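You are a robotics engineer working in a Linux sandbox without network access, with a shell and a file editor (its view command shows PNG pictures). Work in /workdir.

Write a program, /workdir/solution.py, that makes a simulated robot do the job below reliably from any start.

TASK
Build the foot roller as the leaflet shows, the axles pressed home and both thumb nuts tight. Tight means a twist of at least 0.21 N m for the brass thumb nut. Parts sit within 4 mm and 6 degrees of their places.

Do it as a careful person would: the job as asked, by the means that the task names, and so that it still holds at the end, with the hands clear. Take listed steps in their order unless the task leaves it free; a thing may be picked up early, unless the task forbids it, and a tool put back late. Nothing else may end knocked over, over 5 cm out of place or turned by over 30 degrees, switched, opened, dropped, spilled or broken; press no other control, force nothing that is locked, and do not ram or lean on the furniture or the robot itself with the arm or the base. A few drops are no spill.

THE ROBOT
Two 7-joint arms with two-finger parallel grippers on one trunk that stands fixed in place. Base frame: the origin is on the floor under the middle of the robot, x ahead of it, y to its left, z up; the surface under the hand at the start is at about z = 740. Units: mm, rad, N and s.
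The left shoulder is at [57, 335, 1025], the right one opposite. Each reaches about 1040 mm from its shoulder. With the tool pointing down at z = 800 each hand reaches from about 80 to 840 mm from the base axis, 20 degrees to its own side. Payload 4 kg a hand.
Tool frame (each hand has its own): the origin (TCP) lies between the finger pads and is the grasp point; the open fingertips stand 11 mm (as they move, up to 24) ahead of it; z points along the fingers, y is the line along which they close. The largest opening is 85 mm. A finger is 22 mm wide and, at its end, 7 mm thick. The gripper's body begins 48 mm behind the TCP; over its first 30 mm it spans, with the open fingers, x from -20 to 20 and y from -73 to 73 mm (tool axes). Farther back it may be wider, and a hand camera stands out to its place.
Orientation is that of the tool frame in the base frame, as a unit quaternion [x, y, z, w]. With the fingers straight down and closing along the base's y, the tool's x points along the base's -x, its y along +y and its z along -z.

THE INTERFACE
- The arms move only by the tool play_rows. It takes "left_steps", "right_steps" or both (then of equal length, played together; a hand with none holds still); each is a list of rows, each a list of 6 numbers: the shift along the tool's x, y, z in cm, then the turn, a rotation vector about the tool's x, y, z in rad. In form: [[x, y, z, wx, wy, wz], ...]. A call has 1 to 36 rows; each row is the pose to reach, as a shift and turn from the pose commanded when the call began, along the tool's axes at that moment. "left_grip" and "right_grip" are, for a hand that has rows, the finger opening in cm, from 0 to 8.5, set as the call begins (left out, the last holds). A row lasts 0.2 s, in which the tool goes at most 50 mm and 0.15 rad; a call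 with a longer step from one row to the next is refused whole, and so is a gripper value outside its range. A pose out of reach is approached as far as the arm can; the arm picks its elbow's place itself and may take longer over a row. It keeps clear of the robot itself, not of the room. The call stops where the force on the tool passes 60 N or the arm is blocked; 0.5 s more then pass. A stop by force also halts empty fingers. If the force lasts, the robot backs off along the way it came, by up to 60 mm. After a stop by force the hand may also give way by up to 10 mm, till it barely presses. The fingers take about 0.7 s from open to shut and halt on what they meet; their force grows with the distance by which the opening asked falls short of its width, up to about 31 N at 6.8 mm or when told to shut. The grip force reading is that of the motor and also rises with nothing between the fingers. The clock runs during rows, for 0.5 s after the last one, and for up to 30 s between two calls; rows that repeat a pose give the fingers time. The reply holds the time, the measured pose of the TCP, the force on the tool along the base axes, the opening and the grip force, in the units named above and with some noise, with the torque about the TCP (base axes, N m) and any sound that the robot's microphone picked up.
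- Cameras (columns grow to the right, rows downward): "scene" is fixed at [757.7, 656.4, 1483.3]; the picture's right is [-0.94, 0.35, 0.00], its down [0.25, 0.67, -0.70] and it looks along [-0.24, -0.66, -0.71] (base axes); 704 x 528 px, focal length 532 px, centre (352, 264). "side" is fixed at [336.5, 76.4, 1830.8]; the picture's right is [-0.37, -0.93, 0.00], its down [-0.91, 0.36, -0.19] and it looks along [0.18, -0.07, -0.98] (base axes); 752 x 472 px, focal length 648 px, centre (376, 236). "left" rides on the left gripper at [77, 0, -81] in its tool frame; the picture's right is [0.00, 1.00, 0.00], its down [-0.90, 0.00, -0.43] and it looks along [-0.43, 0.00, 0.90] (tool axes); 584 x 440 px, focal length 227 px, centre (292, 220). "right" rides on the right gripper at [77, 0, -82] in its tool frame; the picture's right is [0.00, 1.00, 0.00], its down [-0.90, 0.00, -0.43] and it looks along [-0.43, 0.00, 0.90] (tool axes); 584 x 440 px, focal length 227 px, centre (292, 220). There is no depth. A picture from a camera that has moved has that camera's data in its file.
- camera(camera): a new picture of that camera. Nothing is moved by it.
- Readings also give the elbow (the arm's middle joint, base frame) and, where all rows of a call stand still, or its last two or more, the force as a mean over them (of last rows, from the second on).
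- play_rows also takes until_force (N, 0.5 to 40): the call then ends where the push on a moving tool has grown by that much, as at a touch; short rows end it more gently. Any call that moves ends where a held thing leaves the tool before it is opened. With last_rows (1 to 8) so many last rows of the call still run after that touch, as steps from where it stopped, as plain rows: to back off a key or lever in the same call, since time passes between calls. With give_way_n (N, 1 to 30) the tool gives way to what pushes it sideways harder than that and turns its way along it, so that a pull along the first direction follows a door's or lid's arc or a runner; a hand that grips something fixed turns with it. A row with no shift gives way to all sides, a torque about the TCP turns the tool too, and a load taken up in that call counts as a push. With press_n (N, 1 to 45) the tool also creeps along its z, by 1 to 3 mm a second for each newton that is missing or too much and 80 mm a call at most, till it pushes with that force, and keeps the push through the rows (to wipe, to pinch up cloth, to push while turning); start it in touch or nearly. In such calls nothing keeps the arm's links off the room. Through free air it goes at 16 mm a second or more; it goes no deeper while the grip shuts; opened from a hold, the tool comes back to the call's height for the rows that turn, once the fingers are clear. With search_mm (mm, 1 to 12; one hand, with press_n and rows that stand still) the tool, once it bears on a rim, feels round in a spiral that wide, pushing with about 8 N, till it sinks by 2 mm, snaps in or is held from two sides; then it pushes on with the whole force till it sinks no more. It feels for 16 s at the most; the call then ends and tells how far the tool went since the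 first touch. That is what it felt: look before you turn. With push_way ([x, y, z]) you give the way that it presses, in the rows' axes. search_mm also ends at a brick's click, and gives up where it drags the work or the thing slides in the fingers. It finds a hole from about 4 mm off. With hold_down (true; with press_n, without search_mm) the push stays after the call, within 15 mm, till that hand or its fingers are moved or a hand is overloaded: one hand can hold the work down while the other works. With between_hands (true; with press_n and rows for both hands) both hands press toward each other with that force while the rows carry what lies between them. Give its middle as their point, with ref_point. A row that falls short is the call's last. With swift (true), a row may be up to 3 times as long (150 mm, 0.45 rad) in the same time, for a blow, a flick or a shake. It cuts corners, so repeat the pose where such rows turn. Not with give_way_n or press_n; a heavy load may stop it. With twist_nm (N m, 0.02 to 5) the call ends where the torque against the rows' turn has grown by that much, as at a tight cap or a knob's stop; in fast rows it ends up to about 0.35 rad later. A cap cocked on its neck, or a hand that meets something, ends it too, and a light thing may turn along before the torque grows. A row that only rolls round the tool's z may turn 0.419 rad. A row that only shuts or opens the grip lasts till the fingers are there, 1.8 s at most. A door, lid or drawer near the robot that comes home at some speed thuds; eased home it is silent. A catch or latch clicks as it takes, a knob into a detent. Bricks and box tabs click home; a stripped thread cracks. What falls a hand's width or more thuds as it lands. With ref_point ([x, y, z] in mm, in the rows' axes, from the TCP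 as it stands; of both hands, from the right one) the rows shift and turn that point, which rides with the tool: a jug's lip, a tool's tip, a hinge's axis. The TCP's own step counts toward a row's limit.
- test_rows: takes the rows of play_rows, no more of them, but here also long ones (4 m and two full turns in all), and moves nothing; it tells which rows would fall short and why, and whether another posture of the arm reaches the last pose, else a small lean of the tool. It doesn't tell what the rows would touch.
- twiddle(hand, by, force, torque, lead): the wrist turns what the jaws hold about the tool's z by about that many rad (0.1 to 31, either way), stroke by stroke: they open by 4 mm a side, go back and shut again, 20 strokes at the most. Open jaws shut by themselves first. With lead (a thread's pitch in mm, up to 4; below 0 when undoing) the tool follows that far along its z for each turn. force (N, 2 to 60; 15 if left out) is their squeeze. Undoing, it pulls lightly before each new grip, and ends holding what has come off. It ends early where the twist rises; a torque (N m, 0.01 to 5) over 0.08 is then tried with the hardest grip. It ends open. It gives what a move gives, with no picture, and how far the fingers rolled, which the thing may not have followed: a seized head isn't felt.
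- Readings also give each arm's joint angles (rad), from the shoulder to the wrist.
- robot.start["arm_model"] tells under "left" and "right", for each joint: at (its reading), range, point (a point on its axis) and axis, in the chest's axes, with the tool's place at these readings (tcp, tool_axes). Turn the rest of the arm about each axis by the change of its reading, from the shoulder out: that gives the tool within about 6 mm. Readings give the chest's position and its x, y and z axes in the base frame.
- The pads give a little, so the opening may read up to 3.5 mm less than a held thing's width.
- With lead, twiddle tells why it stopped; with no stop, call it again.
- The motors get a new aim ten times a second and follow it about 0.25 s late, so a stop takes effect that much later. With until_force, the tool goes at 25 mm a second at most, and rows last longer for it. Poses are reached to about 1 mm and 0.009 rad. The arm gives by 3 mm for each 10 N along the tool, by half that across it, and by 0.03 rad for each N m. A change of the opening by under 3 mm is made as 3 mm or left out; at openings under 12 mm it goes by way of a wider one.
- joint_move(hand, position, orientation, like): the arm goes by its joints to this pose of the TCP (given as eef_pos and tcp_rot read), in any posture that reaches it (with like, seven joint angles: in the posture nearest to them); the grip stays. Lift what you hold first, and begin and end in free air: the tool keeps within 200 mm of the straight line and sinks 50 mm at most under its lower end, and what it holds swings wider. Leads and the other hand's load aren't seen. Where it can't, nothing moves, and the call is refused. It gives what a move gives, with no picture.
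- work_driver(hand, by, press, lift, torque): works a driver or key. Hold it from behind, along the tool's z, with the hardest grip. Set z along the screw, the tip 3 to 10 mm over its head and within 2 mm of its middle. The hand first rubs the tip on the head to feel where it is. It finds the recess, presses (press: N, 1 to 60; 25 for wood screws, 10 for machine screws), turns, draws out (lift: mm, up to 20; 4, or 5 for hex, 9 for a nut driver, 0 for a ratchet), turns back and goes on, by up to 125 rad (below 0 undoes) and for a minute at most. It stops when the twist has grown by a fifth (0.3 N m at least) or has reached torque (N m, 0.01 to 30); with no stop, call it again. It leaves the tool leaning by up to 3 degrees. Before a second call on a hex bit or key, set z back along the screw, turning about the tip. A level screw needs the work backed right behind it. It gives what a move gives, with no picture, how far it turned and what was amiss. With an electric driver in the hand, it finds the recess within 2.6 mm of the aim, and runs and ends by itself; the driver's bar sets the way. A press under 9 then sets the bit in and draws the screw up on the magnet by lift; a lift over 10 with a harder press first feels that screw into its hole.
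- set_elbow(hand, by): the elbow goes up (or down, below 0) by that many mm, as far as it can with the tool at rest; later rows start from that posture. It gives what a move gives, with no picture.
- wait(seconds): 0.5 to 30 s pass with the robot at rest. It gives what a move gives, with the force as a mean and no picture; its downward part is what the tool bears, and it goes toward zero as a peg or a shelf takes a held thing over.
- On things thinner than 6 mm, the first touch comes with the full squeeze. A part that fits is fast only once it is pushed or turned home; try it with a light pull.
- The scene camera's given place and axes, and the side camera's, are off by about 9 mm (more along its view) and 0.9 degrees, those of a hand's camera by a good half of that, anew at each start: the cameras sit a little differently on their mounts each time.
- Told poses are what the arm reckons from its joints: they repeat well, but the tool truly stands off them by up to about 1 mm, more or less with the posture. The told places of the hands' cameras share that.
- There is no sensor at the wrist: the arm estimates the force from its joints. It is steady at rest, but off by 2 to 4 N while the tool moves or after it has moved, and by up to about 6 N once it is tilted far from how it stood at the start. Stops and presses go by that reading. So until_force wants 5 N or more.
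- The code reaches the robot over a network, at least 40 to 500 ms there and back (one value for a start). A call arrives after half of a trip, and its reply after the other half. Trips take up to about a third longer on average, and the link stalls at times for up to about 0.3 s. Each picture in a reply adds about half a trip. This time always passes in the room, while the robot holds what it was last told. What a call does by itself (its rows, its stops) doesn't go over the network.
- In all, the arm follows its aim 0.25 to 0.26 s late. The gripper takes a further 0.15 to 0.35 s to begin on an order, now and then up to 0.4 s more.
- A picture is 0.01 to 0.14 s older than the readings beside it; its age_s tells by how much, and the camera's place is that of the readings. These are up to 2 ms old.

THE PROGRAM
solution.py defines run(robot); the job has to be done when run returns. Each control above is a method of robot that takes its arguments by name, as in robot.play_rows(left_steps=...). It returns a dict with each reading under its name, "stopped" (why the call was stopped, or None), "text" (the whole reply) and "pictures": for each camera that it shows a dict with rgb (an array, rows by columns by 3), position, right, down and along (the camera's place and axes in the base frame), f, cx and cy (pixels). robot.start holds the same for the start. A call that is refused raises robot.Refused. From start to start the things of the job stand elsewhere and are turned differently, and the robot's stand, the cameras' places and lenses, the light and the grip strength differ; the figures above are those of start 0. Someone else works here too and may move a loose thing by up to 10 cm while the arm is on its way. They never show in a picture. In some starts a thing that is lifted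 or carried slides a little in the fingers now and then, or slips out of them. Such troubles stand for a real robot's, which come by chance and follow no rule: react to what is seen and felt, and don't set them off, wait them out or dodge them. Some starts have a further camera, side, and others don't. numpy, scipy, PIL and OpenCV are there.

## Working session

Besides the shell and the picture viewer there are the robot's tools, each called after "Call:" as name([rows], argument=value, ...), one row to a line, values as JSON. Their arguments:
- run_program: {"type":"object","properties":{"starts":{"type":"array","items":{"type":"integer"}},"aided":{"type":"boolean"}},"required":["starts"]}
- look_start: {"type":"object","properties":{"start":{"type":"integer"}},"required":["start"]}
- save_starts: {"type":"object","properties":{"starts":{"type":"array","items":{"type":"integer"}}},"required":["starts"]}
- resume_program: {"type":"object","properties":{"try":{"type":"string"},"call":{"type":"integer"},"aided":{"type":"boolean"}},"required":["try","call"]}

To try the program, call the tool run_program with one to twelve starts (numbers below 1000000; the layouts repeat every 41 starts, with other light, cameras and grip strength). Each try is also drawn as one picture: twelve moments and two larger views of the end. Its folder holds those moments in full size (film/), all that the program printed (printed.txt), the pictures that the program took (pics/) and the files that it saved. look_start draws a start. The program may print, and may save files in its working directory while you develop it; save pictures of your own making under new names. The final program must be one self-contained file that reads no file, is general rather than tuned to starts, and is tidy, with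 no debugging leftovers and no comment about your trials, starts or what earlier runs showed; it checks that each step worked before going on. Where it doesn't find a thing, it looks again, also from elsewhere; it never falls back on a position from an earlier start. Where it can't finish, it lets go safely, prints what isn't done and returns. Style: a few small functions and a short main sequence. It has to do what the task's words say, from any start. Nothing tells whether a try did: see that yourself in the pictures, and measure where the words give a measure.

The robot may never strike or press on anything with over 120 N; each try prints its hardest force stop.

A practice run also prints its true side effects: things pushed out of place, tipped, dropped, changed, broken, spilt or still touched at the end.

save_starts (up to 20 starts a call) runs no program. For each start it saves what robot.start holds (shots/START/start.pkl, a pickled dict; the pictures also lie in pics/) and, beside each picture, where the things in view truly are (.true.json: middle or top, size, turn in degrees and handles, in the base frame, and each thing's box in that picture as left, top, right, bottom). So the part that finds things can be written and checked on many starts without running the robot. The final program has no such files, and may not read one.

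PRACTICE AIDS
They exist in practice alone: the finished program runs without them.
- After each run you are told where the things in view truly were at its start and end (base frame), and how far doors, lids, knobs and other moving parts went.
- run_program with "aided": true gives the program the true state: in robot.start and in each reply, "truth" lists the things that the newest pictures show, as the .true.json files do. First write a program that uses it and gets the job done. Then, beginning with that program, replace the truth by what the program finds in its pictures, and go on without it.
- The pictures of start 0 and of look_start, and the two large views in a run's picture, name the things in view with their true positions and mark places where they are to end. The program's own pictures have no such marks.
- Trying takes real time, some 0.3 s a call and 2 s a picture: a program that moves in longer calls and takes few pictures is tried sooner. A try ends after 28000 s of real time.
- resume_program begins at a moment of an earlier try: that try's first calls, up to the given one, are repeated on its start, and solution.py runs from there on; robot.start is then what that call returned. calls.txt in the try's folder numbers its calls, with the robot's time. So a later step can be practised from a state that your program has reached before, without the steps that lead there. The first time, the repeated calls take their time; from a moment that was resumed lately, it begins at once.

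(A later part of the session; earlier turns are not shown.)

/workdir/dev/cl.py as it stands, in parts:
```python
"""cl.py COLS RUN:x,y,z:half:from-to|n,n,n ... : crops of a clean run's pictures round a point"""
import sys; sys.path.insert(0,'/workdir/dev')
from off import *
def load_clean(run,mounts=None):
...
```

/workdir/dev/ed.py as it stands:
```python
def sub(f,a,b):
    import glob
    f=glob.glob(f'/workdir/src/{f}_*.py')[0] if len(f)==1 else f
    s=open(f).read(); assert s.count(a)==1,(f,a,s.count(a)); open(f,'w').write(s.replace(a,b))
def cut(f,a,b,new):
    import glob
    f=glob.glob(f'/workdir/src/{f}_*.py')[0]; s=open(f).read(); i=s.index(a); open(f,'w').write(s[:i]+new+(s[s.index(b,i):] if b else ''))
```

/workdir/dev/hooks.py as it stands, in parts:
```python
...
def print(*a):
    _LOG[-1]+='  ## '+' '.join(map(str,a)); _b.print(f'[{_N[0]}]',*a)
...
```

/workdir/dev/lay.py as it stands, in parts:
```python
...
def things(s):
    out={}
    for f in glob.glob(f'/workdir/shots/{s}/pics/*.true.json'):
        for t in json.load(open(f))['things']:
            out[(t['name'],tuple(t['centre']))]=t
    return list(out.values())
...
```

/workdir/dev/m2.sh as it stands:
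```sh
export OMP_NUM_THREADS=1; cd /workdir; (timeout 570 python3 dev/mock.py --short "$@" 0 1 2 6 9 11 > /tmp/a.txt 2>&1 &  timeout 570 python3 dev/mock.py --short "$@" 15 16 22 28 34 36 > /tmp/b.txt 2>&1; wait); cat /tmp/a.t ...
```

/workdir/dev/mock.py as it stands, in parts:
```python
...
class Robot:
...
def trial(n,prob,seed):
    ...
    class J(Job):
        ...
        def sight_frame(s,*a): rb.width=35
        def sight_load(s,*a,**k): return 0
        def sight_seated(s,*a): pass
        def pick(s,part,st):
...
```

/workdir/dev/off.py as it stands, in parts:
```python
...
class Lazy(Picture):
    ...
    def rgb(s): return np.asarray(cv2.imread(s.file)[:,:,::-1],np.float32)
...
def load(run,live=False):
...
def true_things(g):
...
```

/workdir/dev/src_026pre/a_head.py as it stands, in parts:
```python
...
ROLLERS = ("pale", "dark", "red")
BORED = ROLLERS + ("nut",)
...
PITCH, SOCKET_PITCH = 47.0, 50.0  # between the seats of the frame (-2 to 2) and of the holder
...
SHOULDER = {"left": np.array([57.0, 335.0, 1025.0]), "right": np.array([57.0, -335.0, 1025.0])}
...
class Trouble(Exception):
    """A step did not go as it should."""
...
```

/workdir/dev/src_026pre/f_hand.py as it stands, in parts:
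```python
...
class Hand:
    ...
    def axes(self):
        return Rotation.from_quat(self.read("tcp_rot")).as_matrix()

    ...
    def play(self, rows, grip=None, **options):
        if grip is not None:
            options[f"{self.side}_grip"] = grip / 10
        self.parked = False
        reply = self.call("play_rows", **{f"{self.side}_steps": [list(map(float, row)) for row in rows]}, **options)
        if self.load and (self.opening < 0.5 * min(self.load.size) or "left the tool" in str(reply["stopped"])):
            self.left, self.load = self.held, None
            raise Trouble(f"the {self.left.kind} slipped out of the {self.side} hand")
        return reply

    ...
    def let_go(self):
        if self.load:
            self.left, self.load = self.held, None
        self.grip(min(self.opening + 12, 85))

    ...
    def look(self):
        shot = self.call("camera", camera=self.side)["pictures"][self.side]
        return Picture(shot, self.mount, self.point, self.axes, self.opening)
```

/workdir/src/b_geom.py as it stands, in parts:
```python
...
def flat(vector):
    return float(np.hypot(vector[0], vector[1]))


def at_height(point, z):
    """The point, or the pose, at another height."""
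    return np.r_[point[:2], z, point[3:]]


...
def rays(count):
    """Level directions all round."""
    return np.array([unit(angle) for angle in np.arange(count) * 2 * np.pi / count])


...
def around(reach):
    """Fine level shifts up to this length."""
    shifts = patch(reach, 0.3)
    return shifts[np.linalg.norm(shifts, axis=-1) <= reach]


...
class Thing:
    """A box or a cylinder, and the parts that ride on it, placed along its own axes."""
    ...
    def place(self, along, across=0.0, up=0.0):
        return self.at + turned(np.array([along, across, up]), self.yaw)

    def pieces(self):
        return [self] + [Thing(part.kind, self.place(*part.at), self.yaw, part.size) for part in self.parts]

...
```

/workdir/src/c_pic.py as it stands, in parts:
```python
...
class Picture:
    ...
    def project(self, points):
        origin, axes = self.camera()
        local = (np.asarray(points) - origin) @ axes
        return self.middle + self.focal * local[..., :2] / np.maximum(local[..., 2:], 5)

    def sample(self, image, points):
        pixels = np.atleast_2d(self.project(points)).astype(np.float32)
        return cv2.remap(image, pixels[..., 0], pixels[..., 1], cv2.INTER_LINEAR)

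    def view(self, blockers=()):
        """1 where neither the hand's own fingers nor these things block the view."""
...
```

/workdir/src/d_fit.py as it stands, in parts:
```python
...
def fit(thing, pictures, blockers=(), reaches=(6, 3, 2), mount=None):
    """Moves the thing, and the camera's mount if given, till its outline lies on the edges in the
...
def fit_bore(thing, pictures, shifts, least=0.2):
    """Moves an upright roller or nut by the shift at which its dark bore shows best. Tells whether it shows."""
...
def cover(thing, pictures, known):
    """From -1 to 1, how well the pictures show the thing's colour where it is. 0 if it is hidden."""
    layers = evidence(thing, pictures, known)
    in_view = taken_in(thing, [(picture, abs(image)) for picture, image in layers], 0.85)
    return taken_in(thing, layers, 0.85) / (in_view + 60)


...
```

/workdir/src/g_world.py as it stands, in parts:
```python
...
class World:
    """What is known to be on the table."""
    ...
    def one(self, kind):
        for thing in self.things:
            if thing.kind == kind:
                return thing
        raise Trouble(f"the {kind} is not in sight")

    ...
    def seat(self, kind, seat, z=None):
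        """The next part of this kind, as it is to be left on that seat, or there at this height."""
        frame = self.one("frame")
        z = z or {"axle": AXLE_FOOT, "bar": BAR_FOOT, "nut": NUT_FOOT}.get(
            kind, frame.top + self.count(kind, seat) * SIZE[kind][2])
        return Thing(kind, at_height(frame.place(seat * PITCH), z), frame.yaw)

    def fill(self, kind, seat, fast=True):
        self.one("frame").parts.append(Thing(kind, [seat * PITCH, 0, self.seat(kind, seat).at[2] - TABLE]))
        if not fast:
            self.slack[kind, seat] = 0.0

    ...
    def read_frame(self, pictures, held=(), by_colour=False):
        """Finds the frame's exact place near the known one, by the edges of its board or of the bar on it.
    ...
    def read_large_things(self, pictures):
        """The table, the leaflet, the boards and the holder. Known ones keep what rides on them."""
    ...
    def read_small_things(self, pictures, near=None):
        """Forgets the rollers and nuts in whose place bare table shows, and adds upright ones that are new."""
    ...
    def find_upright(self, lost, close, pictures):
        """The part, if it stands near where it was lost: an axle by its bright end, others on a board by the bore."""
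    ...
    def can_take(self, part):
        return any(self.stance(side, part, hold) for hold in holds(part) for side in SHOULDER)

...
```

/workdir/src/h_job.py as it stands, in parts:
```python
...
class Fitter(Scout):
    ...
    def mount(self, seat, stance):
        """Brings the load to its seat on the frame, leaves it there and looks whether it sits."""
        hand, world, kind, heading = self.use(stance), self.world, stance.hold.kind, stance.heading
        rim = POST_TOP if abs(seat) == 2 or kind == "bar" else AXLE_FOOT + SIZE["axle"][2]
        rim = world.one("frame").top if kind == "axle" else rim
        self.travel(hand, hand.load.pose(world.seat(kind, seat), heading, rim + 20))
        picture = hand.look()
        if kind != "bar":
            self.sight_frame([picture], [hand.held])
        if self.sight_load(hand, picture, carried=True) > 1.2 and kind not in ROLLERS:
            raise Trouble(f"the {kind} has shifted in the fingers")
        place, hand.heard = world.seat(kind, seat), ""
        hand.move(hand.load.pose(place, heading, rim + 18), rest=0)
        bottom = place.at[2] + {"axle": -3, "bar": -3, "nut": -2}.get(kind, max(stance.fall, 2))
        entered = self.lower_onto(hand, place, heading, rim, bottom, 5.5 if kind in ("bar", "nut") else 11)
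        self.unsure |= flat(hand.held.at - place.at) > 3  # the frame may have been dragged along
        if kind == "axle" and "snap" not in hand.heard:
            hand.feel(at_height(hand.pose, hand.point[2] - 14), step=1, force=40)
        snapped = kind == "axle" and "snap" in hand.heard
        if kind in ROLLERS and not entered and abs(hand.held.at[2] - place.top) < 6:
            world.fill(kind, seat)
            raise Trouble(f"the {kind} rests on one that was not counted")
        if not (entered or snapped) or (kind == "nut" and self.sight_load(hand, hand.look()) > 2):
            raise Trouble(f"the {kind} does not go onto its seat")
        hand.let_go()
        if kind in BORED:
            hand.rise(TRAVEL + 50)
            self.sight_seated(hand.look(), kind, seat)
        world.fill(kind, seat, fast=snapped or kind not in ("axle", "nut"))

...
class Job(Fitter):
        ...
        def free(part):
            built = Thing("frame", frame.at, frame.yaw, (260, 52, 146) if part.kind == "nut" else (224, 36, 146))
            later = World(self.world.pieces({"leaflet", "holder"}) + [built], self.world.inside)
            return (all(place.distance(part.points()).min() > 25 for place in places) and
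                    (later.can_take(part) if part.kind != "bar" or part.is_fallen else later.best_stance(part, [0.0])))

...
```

```bash
cd /workdir && cat > dev/sb.py <<'EOF'
import sys; sys.path.insert(0,'/workdir/dev')
from cl import *
def bore_score(thing,picture,shifts):
    radius, chamfer = (5.8, 1.4)
    middles = at_height(thing.at, thing.top - chamfer) + shifts
    shade = np.log(picture.rgb[..., 0] + 15)
    s=sum(np.sign(off) * picture.sample(shade, middles[:, None] + (radius + off) * rays(24)).mean(1) for off in (-1.8, -0.6, 0.6, 1.8)) / 2
    m=middles[s.argmax()]
    inner=picture.sample(shade,np.r_[m+3*rays(12),m+1.5*rays(6)]).mean(); outer=picture.sample(shade,m+10*rays(24)).mean()
    return s.max(),outer-inner
if __name__=='__main__':
  res={k:[] for k in ROLLERS}; free={k:[] for k in ROLLERS}
  for run in sys.argv[1:]:
    P,m=load(run,True)
    for i,p in enumerate(P):
        if p.tag.startswith('mount/') and P[i-1].tag.startswith('mount/') and 40<p.opening<52:
            T=[t for t in true_things([p]) if t.kind in ROLLERS and t.at[2]>750]
            tip=P[i-1].tcp+P[i-1].axes@[0,0,25]
            T=[t for t in T if flat(t.at-tip)<20]
            if T:
                t=max(T,key=lambda t:t.at[2]); res[t.kind].append(bore_score(t,p,around(5)))
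            for t in true_things([p]):
                u=p.project(t.at)
                if t.kind in ROLLERS and t.at[2]<745 and not t.is_lying and flat(t.at-p.told_origin)<150 and p.sample(p.view(),at_height(t.at,t.top)).min()>.9: free[t.kind].append(bore_score(t,p,around(5)))
            p.free()
  for k in ROLLERS:
    for n,a in (('on rod',res[k]),('free',free[k])):
        if a: print(k,n,len(a),np.percentile(np.array(a)[:,0],[0,10,50,90,100]),np.percentile(np.array(a)[:,1],[0,10,50,90,100]))
EOF
export OMP_NUM_THREADS=1; python3 dev/sb.py $(ls -d runs/025_* runs/024_* | xargs -n1 basename) &
cat > /tmp/c45.py <<'EOF'
import sys; sys.path.insert(0,'/workdir/dev')
from sb import *
P,m=load_clean('026_start45'); L=list(P.values())
w=World(); w.read_large_things(L[:8])
for side,ov,cal in (('right',L[4:8],L[8:12]),('left',L[:4],L[12:16])):
    boards=[t for t in w.things if t.kind in('frame','bar')]
    b=min(boards,key=lambda b:flat(b.at-SHOULDER[side])+80*(b.kind=='frame'))
    fit(replace(b),ov+cal,[p for p in w.pieces({'frame','holder'}) if p.is_round],(16,10,6,3,2,2),m[side])
print(m)
w=World(); w.read_large_things(L[:16]); w.read_small_things(L[:16]); f=w.one('frame'); print(f.at,f.yaw)
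for s in(-1,0,1): w.fill('axle',s)
w.one('holder').parts=[p for p in w.one('holder').parts if p.kind!='axle']
S=[P[i] for i in (154,156,158,160,165,167,169,171)]
w.things=[t for t in w.things if t.kind not in BORED]; w.read_large_things(S); w.read_small_things(S); print(f.at,f.yaw)
s1=max((-2,2),key=lambda s:f.place(s*PITCH)[1]); w.fill('pale',s1)
for i in (220,230):
    P[i].opening=35 if i==220 else 47
    bl=[p for p in w.pieces() if p.top>f.top+1 and p.kind!='leaflet']
    print(i,w.read_frame([P[i]],[w.seat('pale',-s1,915 if i==220 else None)]),f.at,f.yaw,w.seat('pale',-s1).at,P[i].tcp,fit(replace(f),[P[i]],bl,[2]))
t=Thing('pale',at_height(P[230].tcp,758)); print(bore_score(t,P[230],around(5)),bore_score(t,P[230],around(9)))
S=[P[i] for i in (233,235,237,239,244,246,248,250)]; C=[P[i] for i in (253,256,258)]
w.things=[t for t in w.things if t.kind not in BORED]; w.read_large_things(S); w.read_small_things(S); print(f.at,f.yaw,w.seat('pale',-s1).at)
print('cover',cover(w.seat('pale',-s1),S+C,w.pieces()))
u=w.find_upright(t,C,S); print(u)
pickle.dump((w,m,s1),open('/tmp/w45.pkl','wb'))
if u:
    w.things.append(u); print(w.can_take(u))
EOF
python3 /tmp/c45.py; wait
```

```text
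pale on rod 92 [0.1  0.19 0.29 0.36 0.43] [0.01 0.13 0.38 0.52 0.6 ]
pale free 6 [0.74 0.76 0.94 1.03 1.03] [1.15 1.22 1.41 1.47 1.49]
dark on rod 88 [0.07 0.11 0.2  0.54 0.62] [-0.38  0.1   0.24  0.87  1.09]
dark free 32 [0.42 0.68 0.86 1.24 1.36] [-0.07  0.88  1.14  1.67  1.78]
red on rod 66 [0.12 0.16 0.23 0.34 0.5 ] [0.15 0.22 0.38 0.59 0.81]
red free 73 [0.25 0.64 0.77 0.92 1.03] [-0.12  1.01  1.27  1.48  1.57]
{'left': array([ 4.75,  3.52, -5.18,  4.52, -7.71, -0.97]), 'right': array([ -0.87,  -0.47, -14.03,  -2.44,   3.13,  -0.42])}
[572.36 -46.46 740.  ] 1.8094214885307989
[532.51  22.09 740.  ] 1.944721754836743
220 True [531.87  22.4  740.  ] 1.942623225694088 [566.02 -65.18 758.  ] [566.59 -65.12 969.89] (35, 38)
230 True [544.64  13.82 740.  ] 1.9826354811299856 [582.27 -72.32 758.  ] [561.7  -63.97 957.74] (29, 43)
(np.float64(0.03648185729980469), np.float32(0.015435219)) (np.float64(0.04991030693054199), np.float32(0.054751873))
[543.95  13.83 740.  ] 1.9821918190644667 [581.54 -72.32 758.  ]
cover 0.3085390582252405
None
```

```bash
cd /workdir && cat > /tmp/t.py <<'EOF'
import sys; sys.path.insert(0,'/workdir/dev')
from ed import *
sub('f','''            self.left, self.load = self.held, None
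            raise Trouble(f"the {self.left.kind} slipped''','''            self.let_go()         # the fingers may have shut on a rod instead
            raise Trouble(f"the {self.left.kind} slipped''')
cut('h','''    def sight_seated(''','''    def sight_load(''','''    def sight_seated(self, picture, left, seat):
        """Checks that the roller or nut just let go was left on its seat, not beside it, and shows there."""
        self.world.read_frame([picture], [self.world.seat(left.kind, seat)])
        part = self.world.seat(left.kind, seat)
        if flat(part.at - left.at) > 15:
            raise Trouble(f"the {part.kind} has gone down beside its seat")
        if not (fit_bore(part, [picture], around(3), 0.4) if part.kind == "nut"
                else cover(part, [picture], self.world.pieces()) > -0.3):
            raise Trouble(f"the {part.kind} does not show on its seat")

''')
sub('h','self.sight_seated(hand.look(), kind, seat)','self.sight_seated(hand.look(), hand.left, seat)')
EOF
python3 /tmp/t.py; grep -n sight_seated dev/mock.py; sed -n 30,140p dev/mock.py
```

```text
91:        def sight_seated(s,*a): pass
            step=np.linalg.norm(p-s.p[d]); assert step<=50,step
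            assert Rotation.from_matrix(s.R[d].T@R).magnitude()<=0.15
            if flat(p-s.p[d])>4 and 'until_force' not in k:
                pts=(p+s.p[d])/2+body@R.T
                for q in pieces:
                    if q.distance(p)<330 and lifts(pts,[q],[3])[0]>0: s.log.append(f'HIT{d[0]}-{q.kind}{p.round()}')
            s.h[d]+=wrap(np.arctan2(R[0,1],-R[1,1])-s.h[d]); s.p[d],s.R[d]=p,R; s.t+=max(.2,step/25*('until_force' in k))
            w=p-WRIST_TO_TCP*R[:,2]
            if np.linalg.norm(w-SHOULDER[d])>UPPER_ARM+FOREARM-3: s.log.append(f'far{d[0]}{p.round()}')
            if abs(s.h[d]-bearing(d,w))>2.95 and s.n>8: s.log.append(f'roll{d[0]}{s.h[d]-bearing(d,w):.2f}')
            if i==cut:
                s.drop=False; s.o[d]=0.; kind=hand.load.kind; w=s.job.world
                for _ in range(999):
                    t=Thing(kind,at_height(p,TABLE)+np.r_[s.rng.normal(0,45,2),0],s.rng.uniform(0,6.3),on_side(kind) if kind not in('bar','nut') else None)
                    if kind=='bar': t.yaw=hand.held.yaw+s.rng.normal(0,.2)
                    if w.inside[cell_of(t.at)]>25 and all(q.distance(t.points()).min()>0 for q in pieces+s.fallen): break
                fr=w.one('frame')
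                if kind=='axle' and s.rng.random()<.25:
                    for _ in range(999):
                        t=Thing(kind,fr.place(s.rng.uniform(-110,110),s.rng.uniform(-25,25),18),s.rng.uniform(0,6.3) if s.rng.random()<.5 else fr.yaw+s.rng.normal(0,.2),on_side(kind))
                        if all(q.distance(t.points()).min()>0 for q in pieces if q.top>760): break
                elif t.is_lying:
                    way=unit(t.yaw+np.pi/2)*3
                    for _ in range(s.rng.integers(50)):
                        u=replace(t,at=t.at+way)
                        if w.inside[cell_of(u.at)]>25 and all(q.distance(u.points()).min()>0 for q in pieces+s.fallen): t=u
                        else: break
                s.fallen.append(t); return s.reply(stopped='the held thing left the tool')
        if k.get('until_force')==6: s.p[d][2]+=12
        if k.get('until_force')==10: s.p[d][2]+=15
        return s.reply(heard='snap' if k.get('until_force')==40 else None)
    def camera(s,camera): s.t+=.6; return s.reply()
    def twiddle(s,**k): s.t+=80; return s.reply(stopped='the twist at the wrist rose to the torque asked for' if 'torque' in k else None,**{'fingers rolled':k['by']})
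    def set_elbow(s,**k): return s.reply()
def world_of(w,n):
    if os.path.exists(f'/workdir/dev/world{n}.pkl'):
        w.inside,T=pickle.load(open(f'/workdir/dev/world{n}.pkl','rb'))
        w.things=[Thing(k,at,yaw,size,parts=[Thing(a,b,size=c) for a,b,c in parts]) for k,at,yaw,size,parts in T]; return
    T=truth_of(n); w.things=[]
    for t in T:
        at=np.r_[t['centre'][:2],TABLE]; k=KIND.get(t['name'])
        if k: w.things.append(Thing(k,at,np.radians(t['yaw']) if k in('frame','bar') else 0))
    ax=np.array([t['centre'] for t in T if 'axle' in t['name']]); c=ax.mean(0); d=max(ax-c,key=flat)
    w.things.append(Thing('holder',at_height(c,TABLE),np.arctan2(d[1],d[0]),parts=[Thing(kind,[seat*SOCKET_PITCH,0,up]) for seat in(-1,0,1) for kind,up in(('socket',0),('axle',6))]))
    w.one('frame').parts=[Thing('post',[s*PITCH,0,0]) for s in(-2,2)]
    pts=np.concatenate([t.corners() for t in w.things]); top=np.zeros(GRID.shape[:2],np.uint8)
    cv2.fillConvexPoly(top,cv2.convexHull(np.array([cell_of(p)[::-1] for p in pts],np.int32)),1); top=cv2.dilate(top,np.ones((60,70),np.uint8))
    w.inside=CELL*(cv2.distanceTransform(top,cv2.DIST_L2,5)-cv2.distanceTransform(1-top,cv2.DIST_L2,5))
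    while len(w.loose('nut'))<2: w.things.append(next(w.free_spots(Thing('nut',[500,-250,TABLE]))))
def trial(n,prob,seed):
    rb=Robot(); rb.rng=np.random.default_rng(n+1000*seed); ev=[]
    class J(Job):
        def __init__(s,r): super().__init__(r); rb.job=s
        def survey(s,*a):
            for h in s.hands: s.overlook(h,0)
            if s.world.inside is None:  world_of(s.world,n); s.world.read_small_things=lambda *a,**k:None
            for t in rb.fallen: s.inspect(t.at); s.world.things.append(t); ev.append('FELL')
            rb.fallen=[]
        def sight(s,p,part): return part
        def sight_frame(s,*a): rb.width=35
        def sight_load(s,*a,**k): return 0
        def sight_seated(s,*a): pass
        def pick(s,part,st):
            hold=st.hold; rb.width=hold.width; ev.append(f'{st.side[0]}{part.kind[0]}'+'_'*part.is_lying+(f'~{hold.lean}' if hold.lean else '')+('E' if hold.yaw>1.5 else 'X')*bool(hold.yaw)+(f'?{st.cost-2*hold.lean**2:.1f}' if st.cost-2*hold.lean**2>1.2 else ''))
            r=super().pick(part,st); rb.drop=rb.rng.random()<prob and not part.is_lying; return r
        def put_down(s,place,st): ev.append(('UP' if st.pose[4]>.8 else 'DOWN')+place.kind[0]); super().put_down(place,st)
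        def mount(s,seat,st): ev[-1]+=(f'v{st.fall:.0f}' if st.fall else '')+(f'!{st.cost:.1f}' if st.cost>1 else ''); super().mount(seat,st)
        def tighten(s,seat):
            t,h=s.world.pair(seat); ev.append(f'T{t.side[0]}'+(f'({h.pose[4]},{h.cost:.1f})' if h else '(ALONE)')); super().tighten(seat)
        def shove(s,parts):
            w=s.world; old=w.pushing; got=[]
            def pushing(side,part,shift):
                r=old(side,part,shift)
                if r: got.append(replace(part,at=part.at+shift)); ev.append(f'SHOVE{part.kind[0]}{flat(shift):.0f}')
                return r
            w.pushing=pushing; rb.width=0.
            try: super().shove(parts)
            finally: del w.pushing
            rb.fallen+=got
        def lead_frame(s,seat,P):
            f=s.world.one('frame'); ev.append(f'SWING{P[-1].yaw-f.yaw:.1f}' if P[-1].yaw!=f.yaw else f'DRAG{flat(P[-1].at-f.at):.0f}')
            new=s.world.with_frame(P[-1]).things; rb.width=50; super().lead_frame(seat,P); s.world.things=new
    G=run.__globals__; old=G['Job'],G['cover']; G['Job']=J; G['cover']=G['fit_bore']=lambda *a:1; look=Hand.look; Hand.look=lambda s:s.call('camera',camera=s.side) and None
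    t0=time.time(); out=io.StringIO()
    try:
        with contextlib.redirect_stdout(out): run(rb)
    finally: G['Job'],G['cover']=old; Hand.look=look
    lines=[l for l in out.getvalue().split('\n') if l and not l.startswith('nut') and 'slipped' not in l and 'built' not in l]
    for t in rb.job.world.things:
        if t.kind in STEPS and t.is_lying or t.kind=='bar':
            q=sorted(rb.job.world.others(t),key=lambda q:q.distance(t.points()).min())[:2]
            lines.append(f"{t.kind}{t.at[:2].round()}y{wrap(t.yaw,np.pi):.1f} "+' '.join(f'{a.kind}{a.distance(t.points()).min():.0f}' for a in q))
    if A.short: ev=[e for e in ev if e[0] not in 'lr' or '_' in e or '?' in e or '!' in e]
    print(n,f'cpu{time.time()-t0:.0f} sim{rb.t:.0f} n{rb.n}',' '.join(ev),[l[:70] for l in dict.fromkeys(lines)] or '',rb.log[:2] or '',flush=True)
    return rb
if __name__=='__main__':
    ap=argparse.ArgumentParser(); ap.add_argument('-d',type=float,default=0); ap.add_argument('-s',type=int,default=0); ap.add_argument('--short',action='store_true'); ap.add_argument('n',type=int,nargs='*'); A=ap.parse_args()
    for n in A.n or range(40): trial(n,A.d,A.s)
```

```bash
cd /workdir && cat > /tmp/fp.py <<'EOF'
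# how far does the refitted seat lie from the release point in recorded, correct mountings?
import sys; sys.path.insert(0,'/workdir/dev')
from cl import *
D=[]
for run in sys.argv[1:]:
    P,m=load(run,True)
    for i,p in enumerate(P):
        if p.tag.startswith('mount/') and P[i-1].tag.startswith('mount/') and 40<p.opening<52:
            T=true_things([P[i-1],p][::-1]); fr=[t for t in true_things([p]) if t.kind=='frame']
            if not fr: continue
            f=fr[0]; t0=f.at.copy(); f.at=f.at+np.r_[np.random.randn(2),0]
            w=World([f]+[t for t in true_things([p]) if t.kind!='frame'])
            ok=w.read_frame([p]); D.append((round(flat(f.at-t0),1),ok,run,i)); p.free()
print(len(D),sum(not d[1] for d in D),sorted(D)[-6:])
EOF
export OMP_NUM_THREADS=1; R=$(ls -d runs/025_* | xargs -n1 basename); python3 /tmp/fp.py $(echo $R | cut -d' ' -f1-6) & python3 /tmp/fp.py $(echo $R | cut -d' ' -f7-12); wait; python3 dev/cl.py 7 '026_start40:680,-150,860:130:466-523'
```

```text
68 1 [(1.8, True, '025_start44', 115), (2.0, True, '025_start44', 56), (2.0, True, '025_start44', 71), (2.1, True, '025_start44', 66), (2.2, True, '025_start44', 61), (2.3, True, '025_start44', 105)]
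67 0 [(1.2, True, '025_start67', 51), (1.2, True, '025_start67', 56), (1.3, True, '025_start76', 56), (1.4, True, '025_start63', 74), (1.5, True, '025_start67', 66), (2.0, True, '025_start66', 72)]
```

View /workdir/dev/v.jpg

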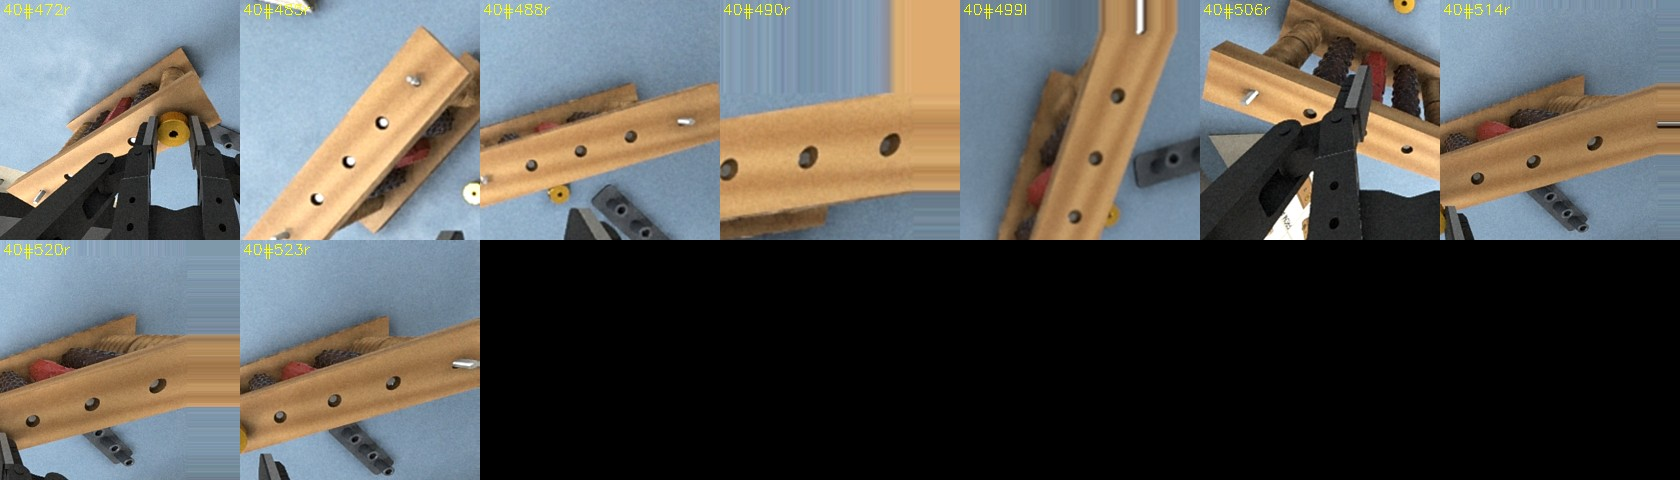

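```bash
cd /workdir && cat src/*.py > solution.py && python3 -m py_compile solution.py && awk 'length>120' solution.py; bash dev/m2.sh -d 0.15 -s 3 | sed "s/\['The nut on seat.*the wrist'\]/OK/"; cp -r src dev/src_027
```

```text
0 cpu21 sim1197 n374 lr_?1.5 UPr Tr(-0.45,0.6) DOWNn Tl(-0.45,0.6) OK 
1 cpu13 sim1248 n393 la~0.75!2.2 lp_ DOWNp lp_ UPp DRAG134 SWING0.2 DOWNn Tl(0.75,2.8) DOWNn Tl(0.75,5.6) OK 
2 cpu39 sim2081 n722 la_?1.6 UPa ra_ UPa ra_?1.3 UPa lp_ UPp rp_ UPp ld_~-0.3E DOWNd rd_ UPd lr_~0.75X?4.3 DOWNr rr_ UPr DRAG34 rr_~0.45E DOWNr rr_~-0.6 UPr DOWNn SWING1.2 Tr(-0.45,0.5) Tl(-0.45,0.5) OK 
6 cpu27 sim1685 n563 la_?1.4 UPa ra_?5.5 UPa lp_?1.4 UPp lp_ UPp lr_~-0.3X?6.0 DOWNr rr_~-0.6?1.3 UPr rr_~0.3?1.2 DOWNr rr_ UPr Tr(-0.45,0.5) DOWNn ln?3.0 Tl(-0.45,0.5) OK 
9 cpu40 sim1727 n581 lp_ UPp rp_~-0.3E DOWNp rp_ UPp lp_?1.5 UPp rd~0.6v40!1.1 SWING-0.2 DOWNr rd_~-0.6X?4.3 DOWNd rd_ UPd rr_ UPr DRAG194 Tr(-0.45,0.6) Tl(-0.45,0.6) OK 
11 cpu35 sim1560 n519 rp_?3.5 UPp rd_?1.6 UPd ld_ UPd rr_ UPr rb~0.15?1.7 DOWNb rb!3.0 Tl(-0.3,1.0) DOWNn Tr(-0.45,0.5) ['The nut on seat 2 is down on the bar and tight: the twist at the wrist', 'The nut on seat -2 is down on the bar and tight: the twist at the wris'] 
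15 cpu24 sim1232 n392 DOWNb ra_?1.6 UPa ld_ UPd Tr(-0.45,0.5) rn?3.0 Tl(-0.45,0.6) OK 
16 cpu18 sim1367 n434 lp_?3.3 DOWNp lp_?1.4 UPp lr_~-0.3X?5.8 DOWNr lr_~-0.6?3.3 UPr DRAG34 Tr(-0.3,1.6) DOWNn Tl(-0.45,0.6) OK 
22 cpu20 sim1483 n478 ld_E DOWNd rd_ UPd rd_?1.5 UPd rd_~-0.3X?3.9 DOWNd ld_~-0.6 UPd SWING0.2 Tr(0.6,1.5) DOWNn Tr(0.6,2.8) OK 
28 cpu34 sim1655 n550 ra_?1.5 UPa rp_X?3.9 DOWNp lp~0.75v67!1.6 rp_?1.4 UPp DOWNd rd_~-0.3X?3.2 DOWNd rd_ UPd lr_ UPr DRAG154 SWING0.6 Tr(-0.45,0.6) Tl(-0.45,0.6) OK 
34 cpu23 sim1233 n391 DOWNb lp_ UPp Tr(-0.45,0.6) Tl(-0.45,0.5) OK 
36 cpu20 sim1251 n394 lp~0.6v37!1.2 DOWNp lp~0.6!1.0 DOWNb DOWNb DOWNb DRAG174 Tr(-0.3,1.9) Tl(-0.45,1.4) OK 
```

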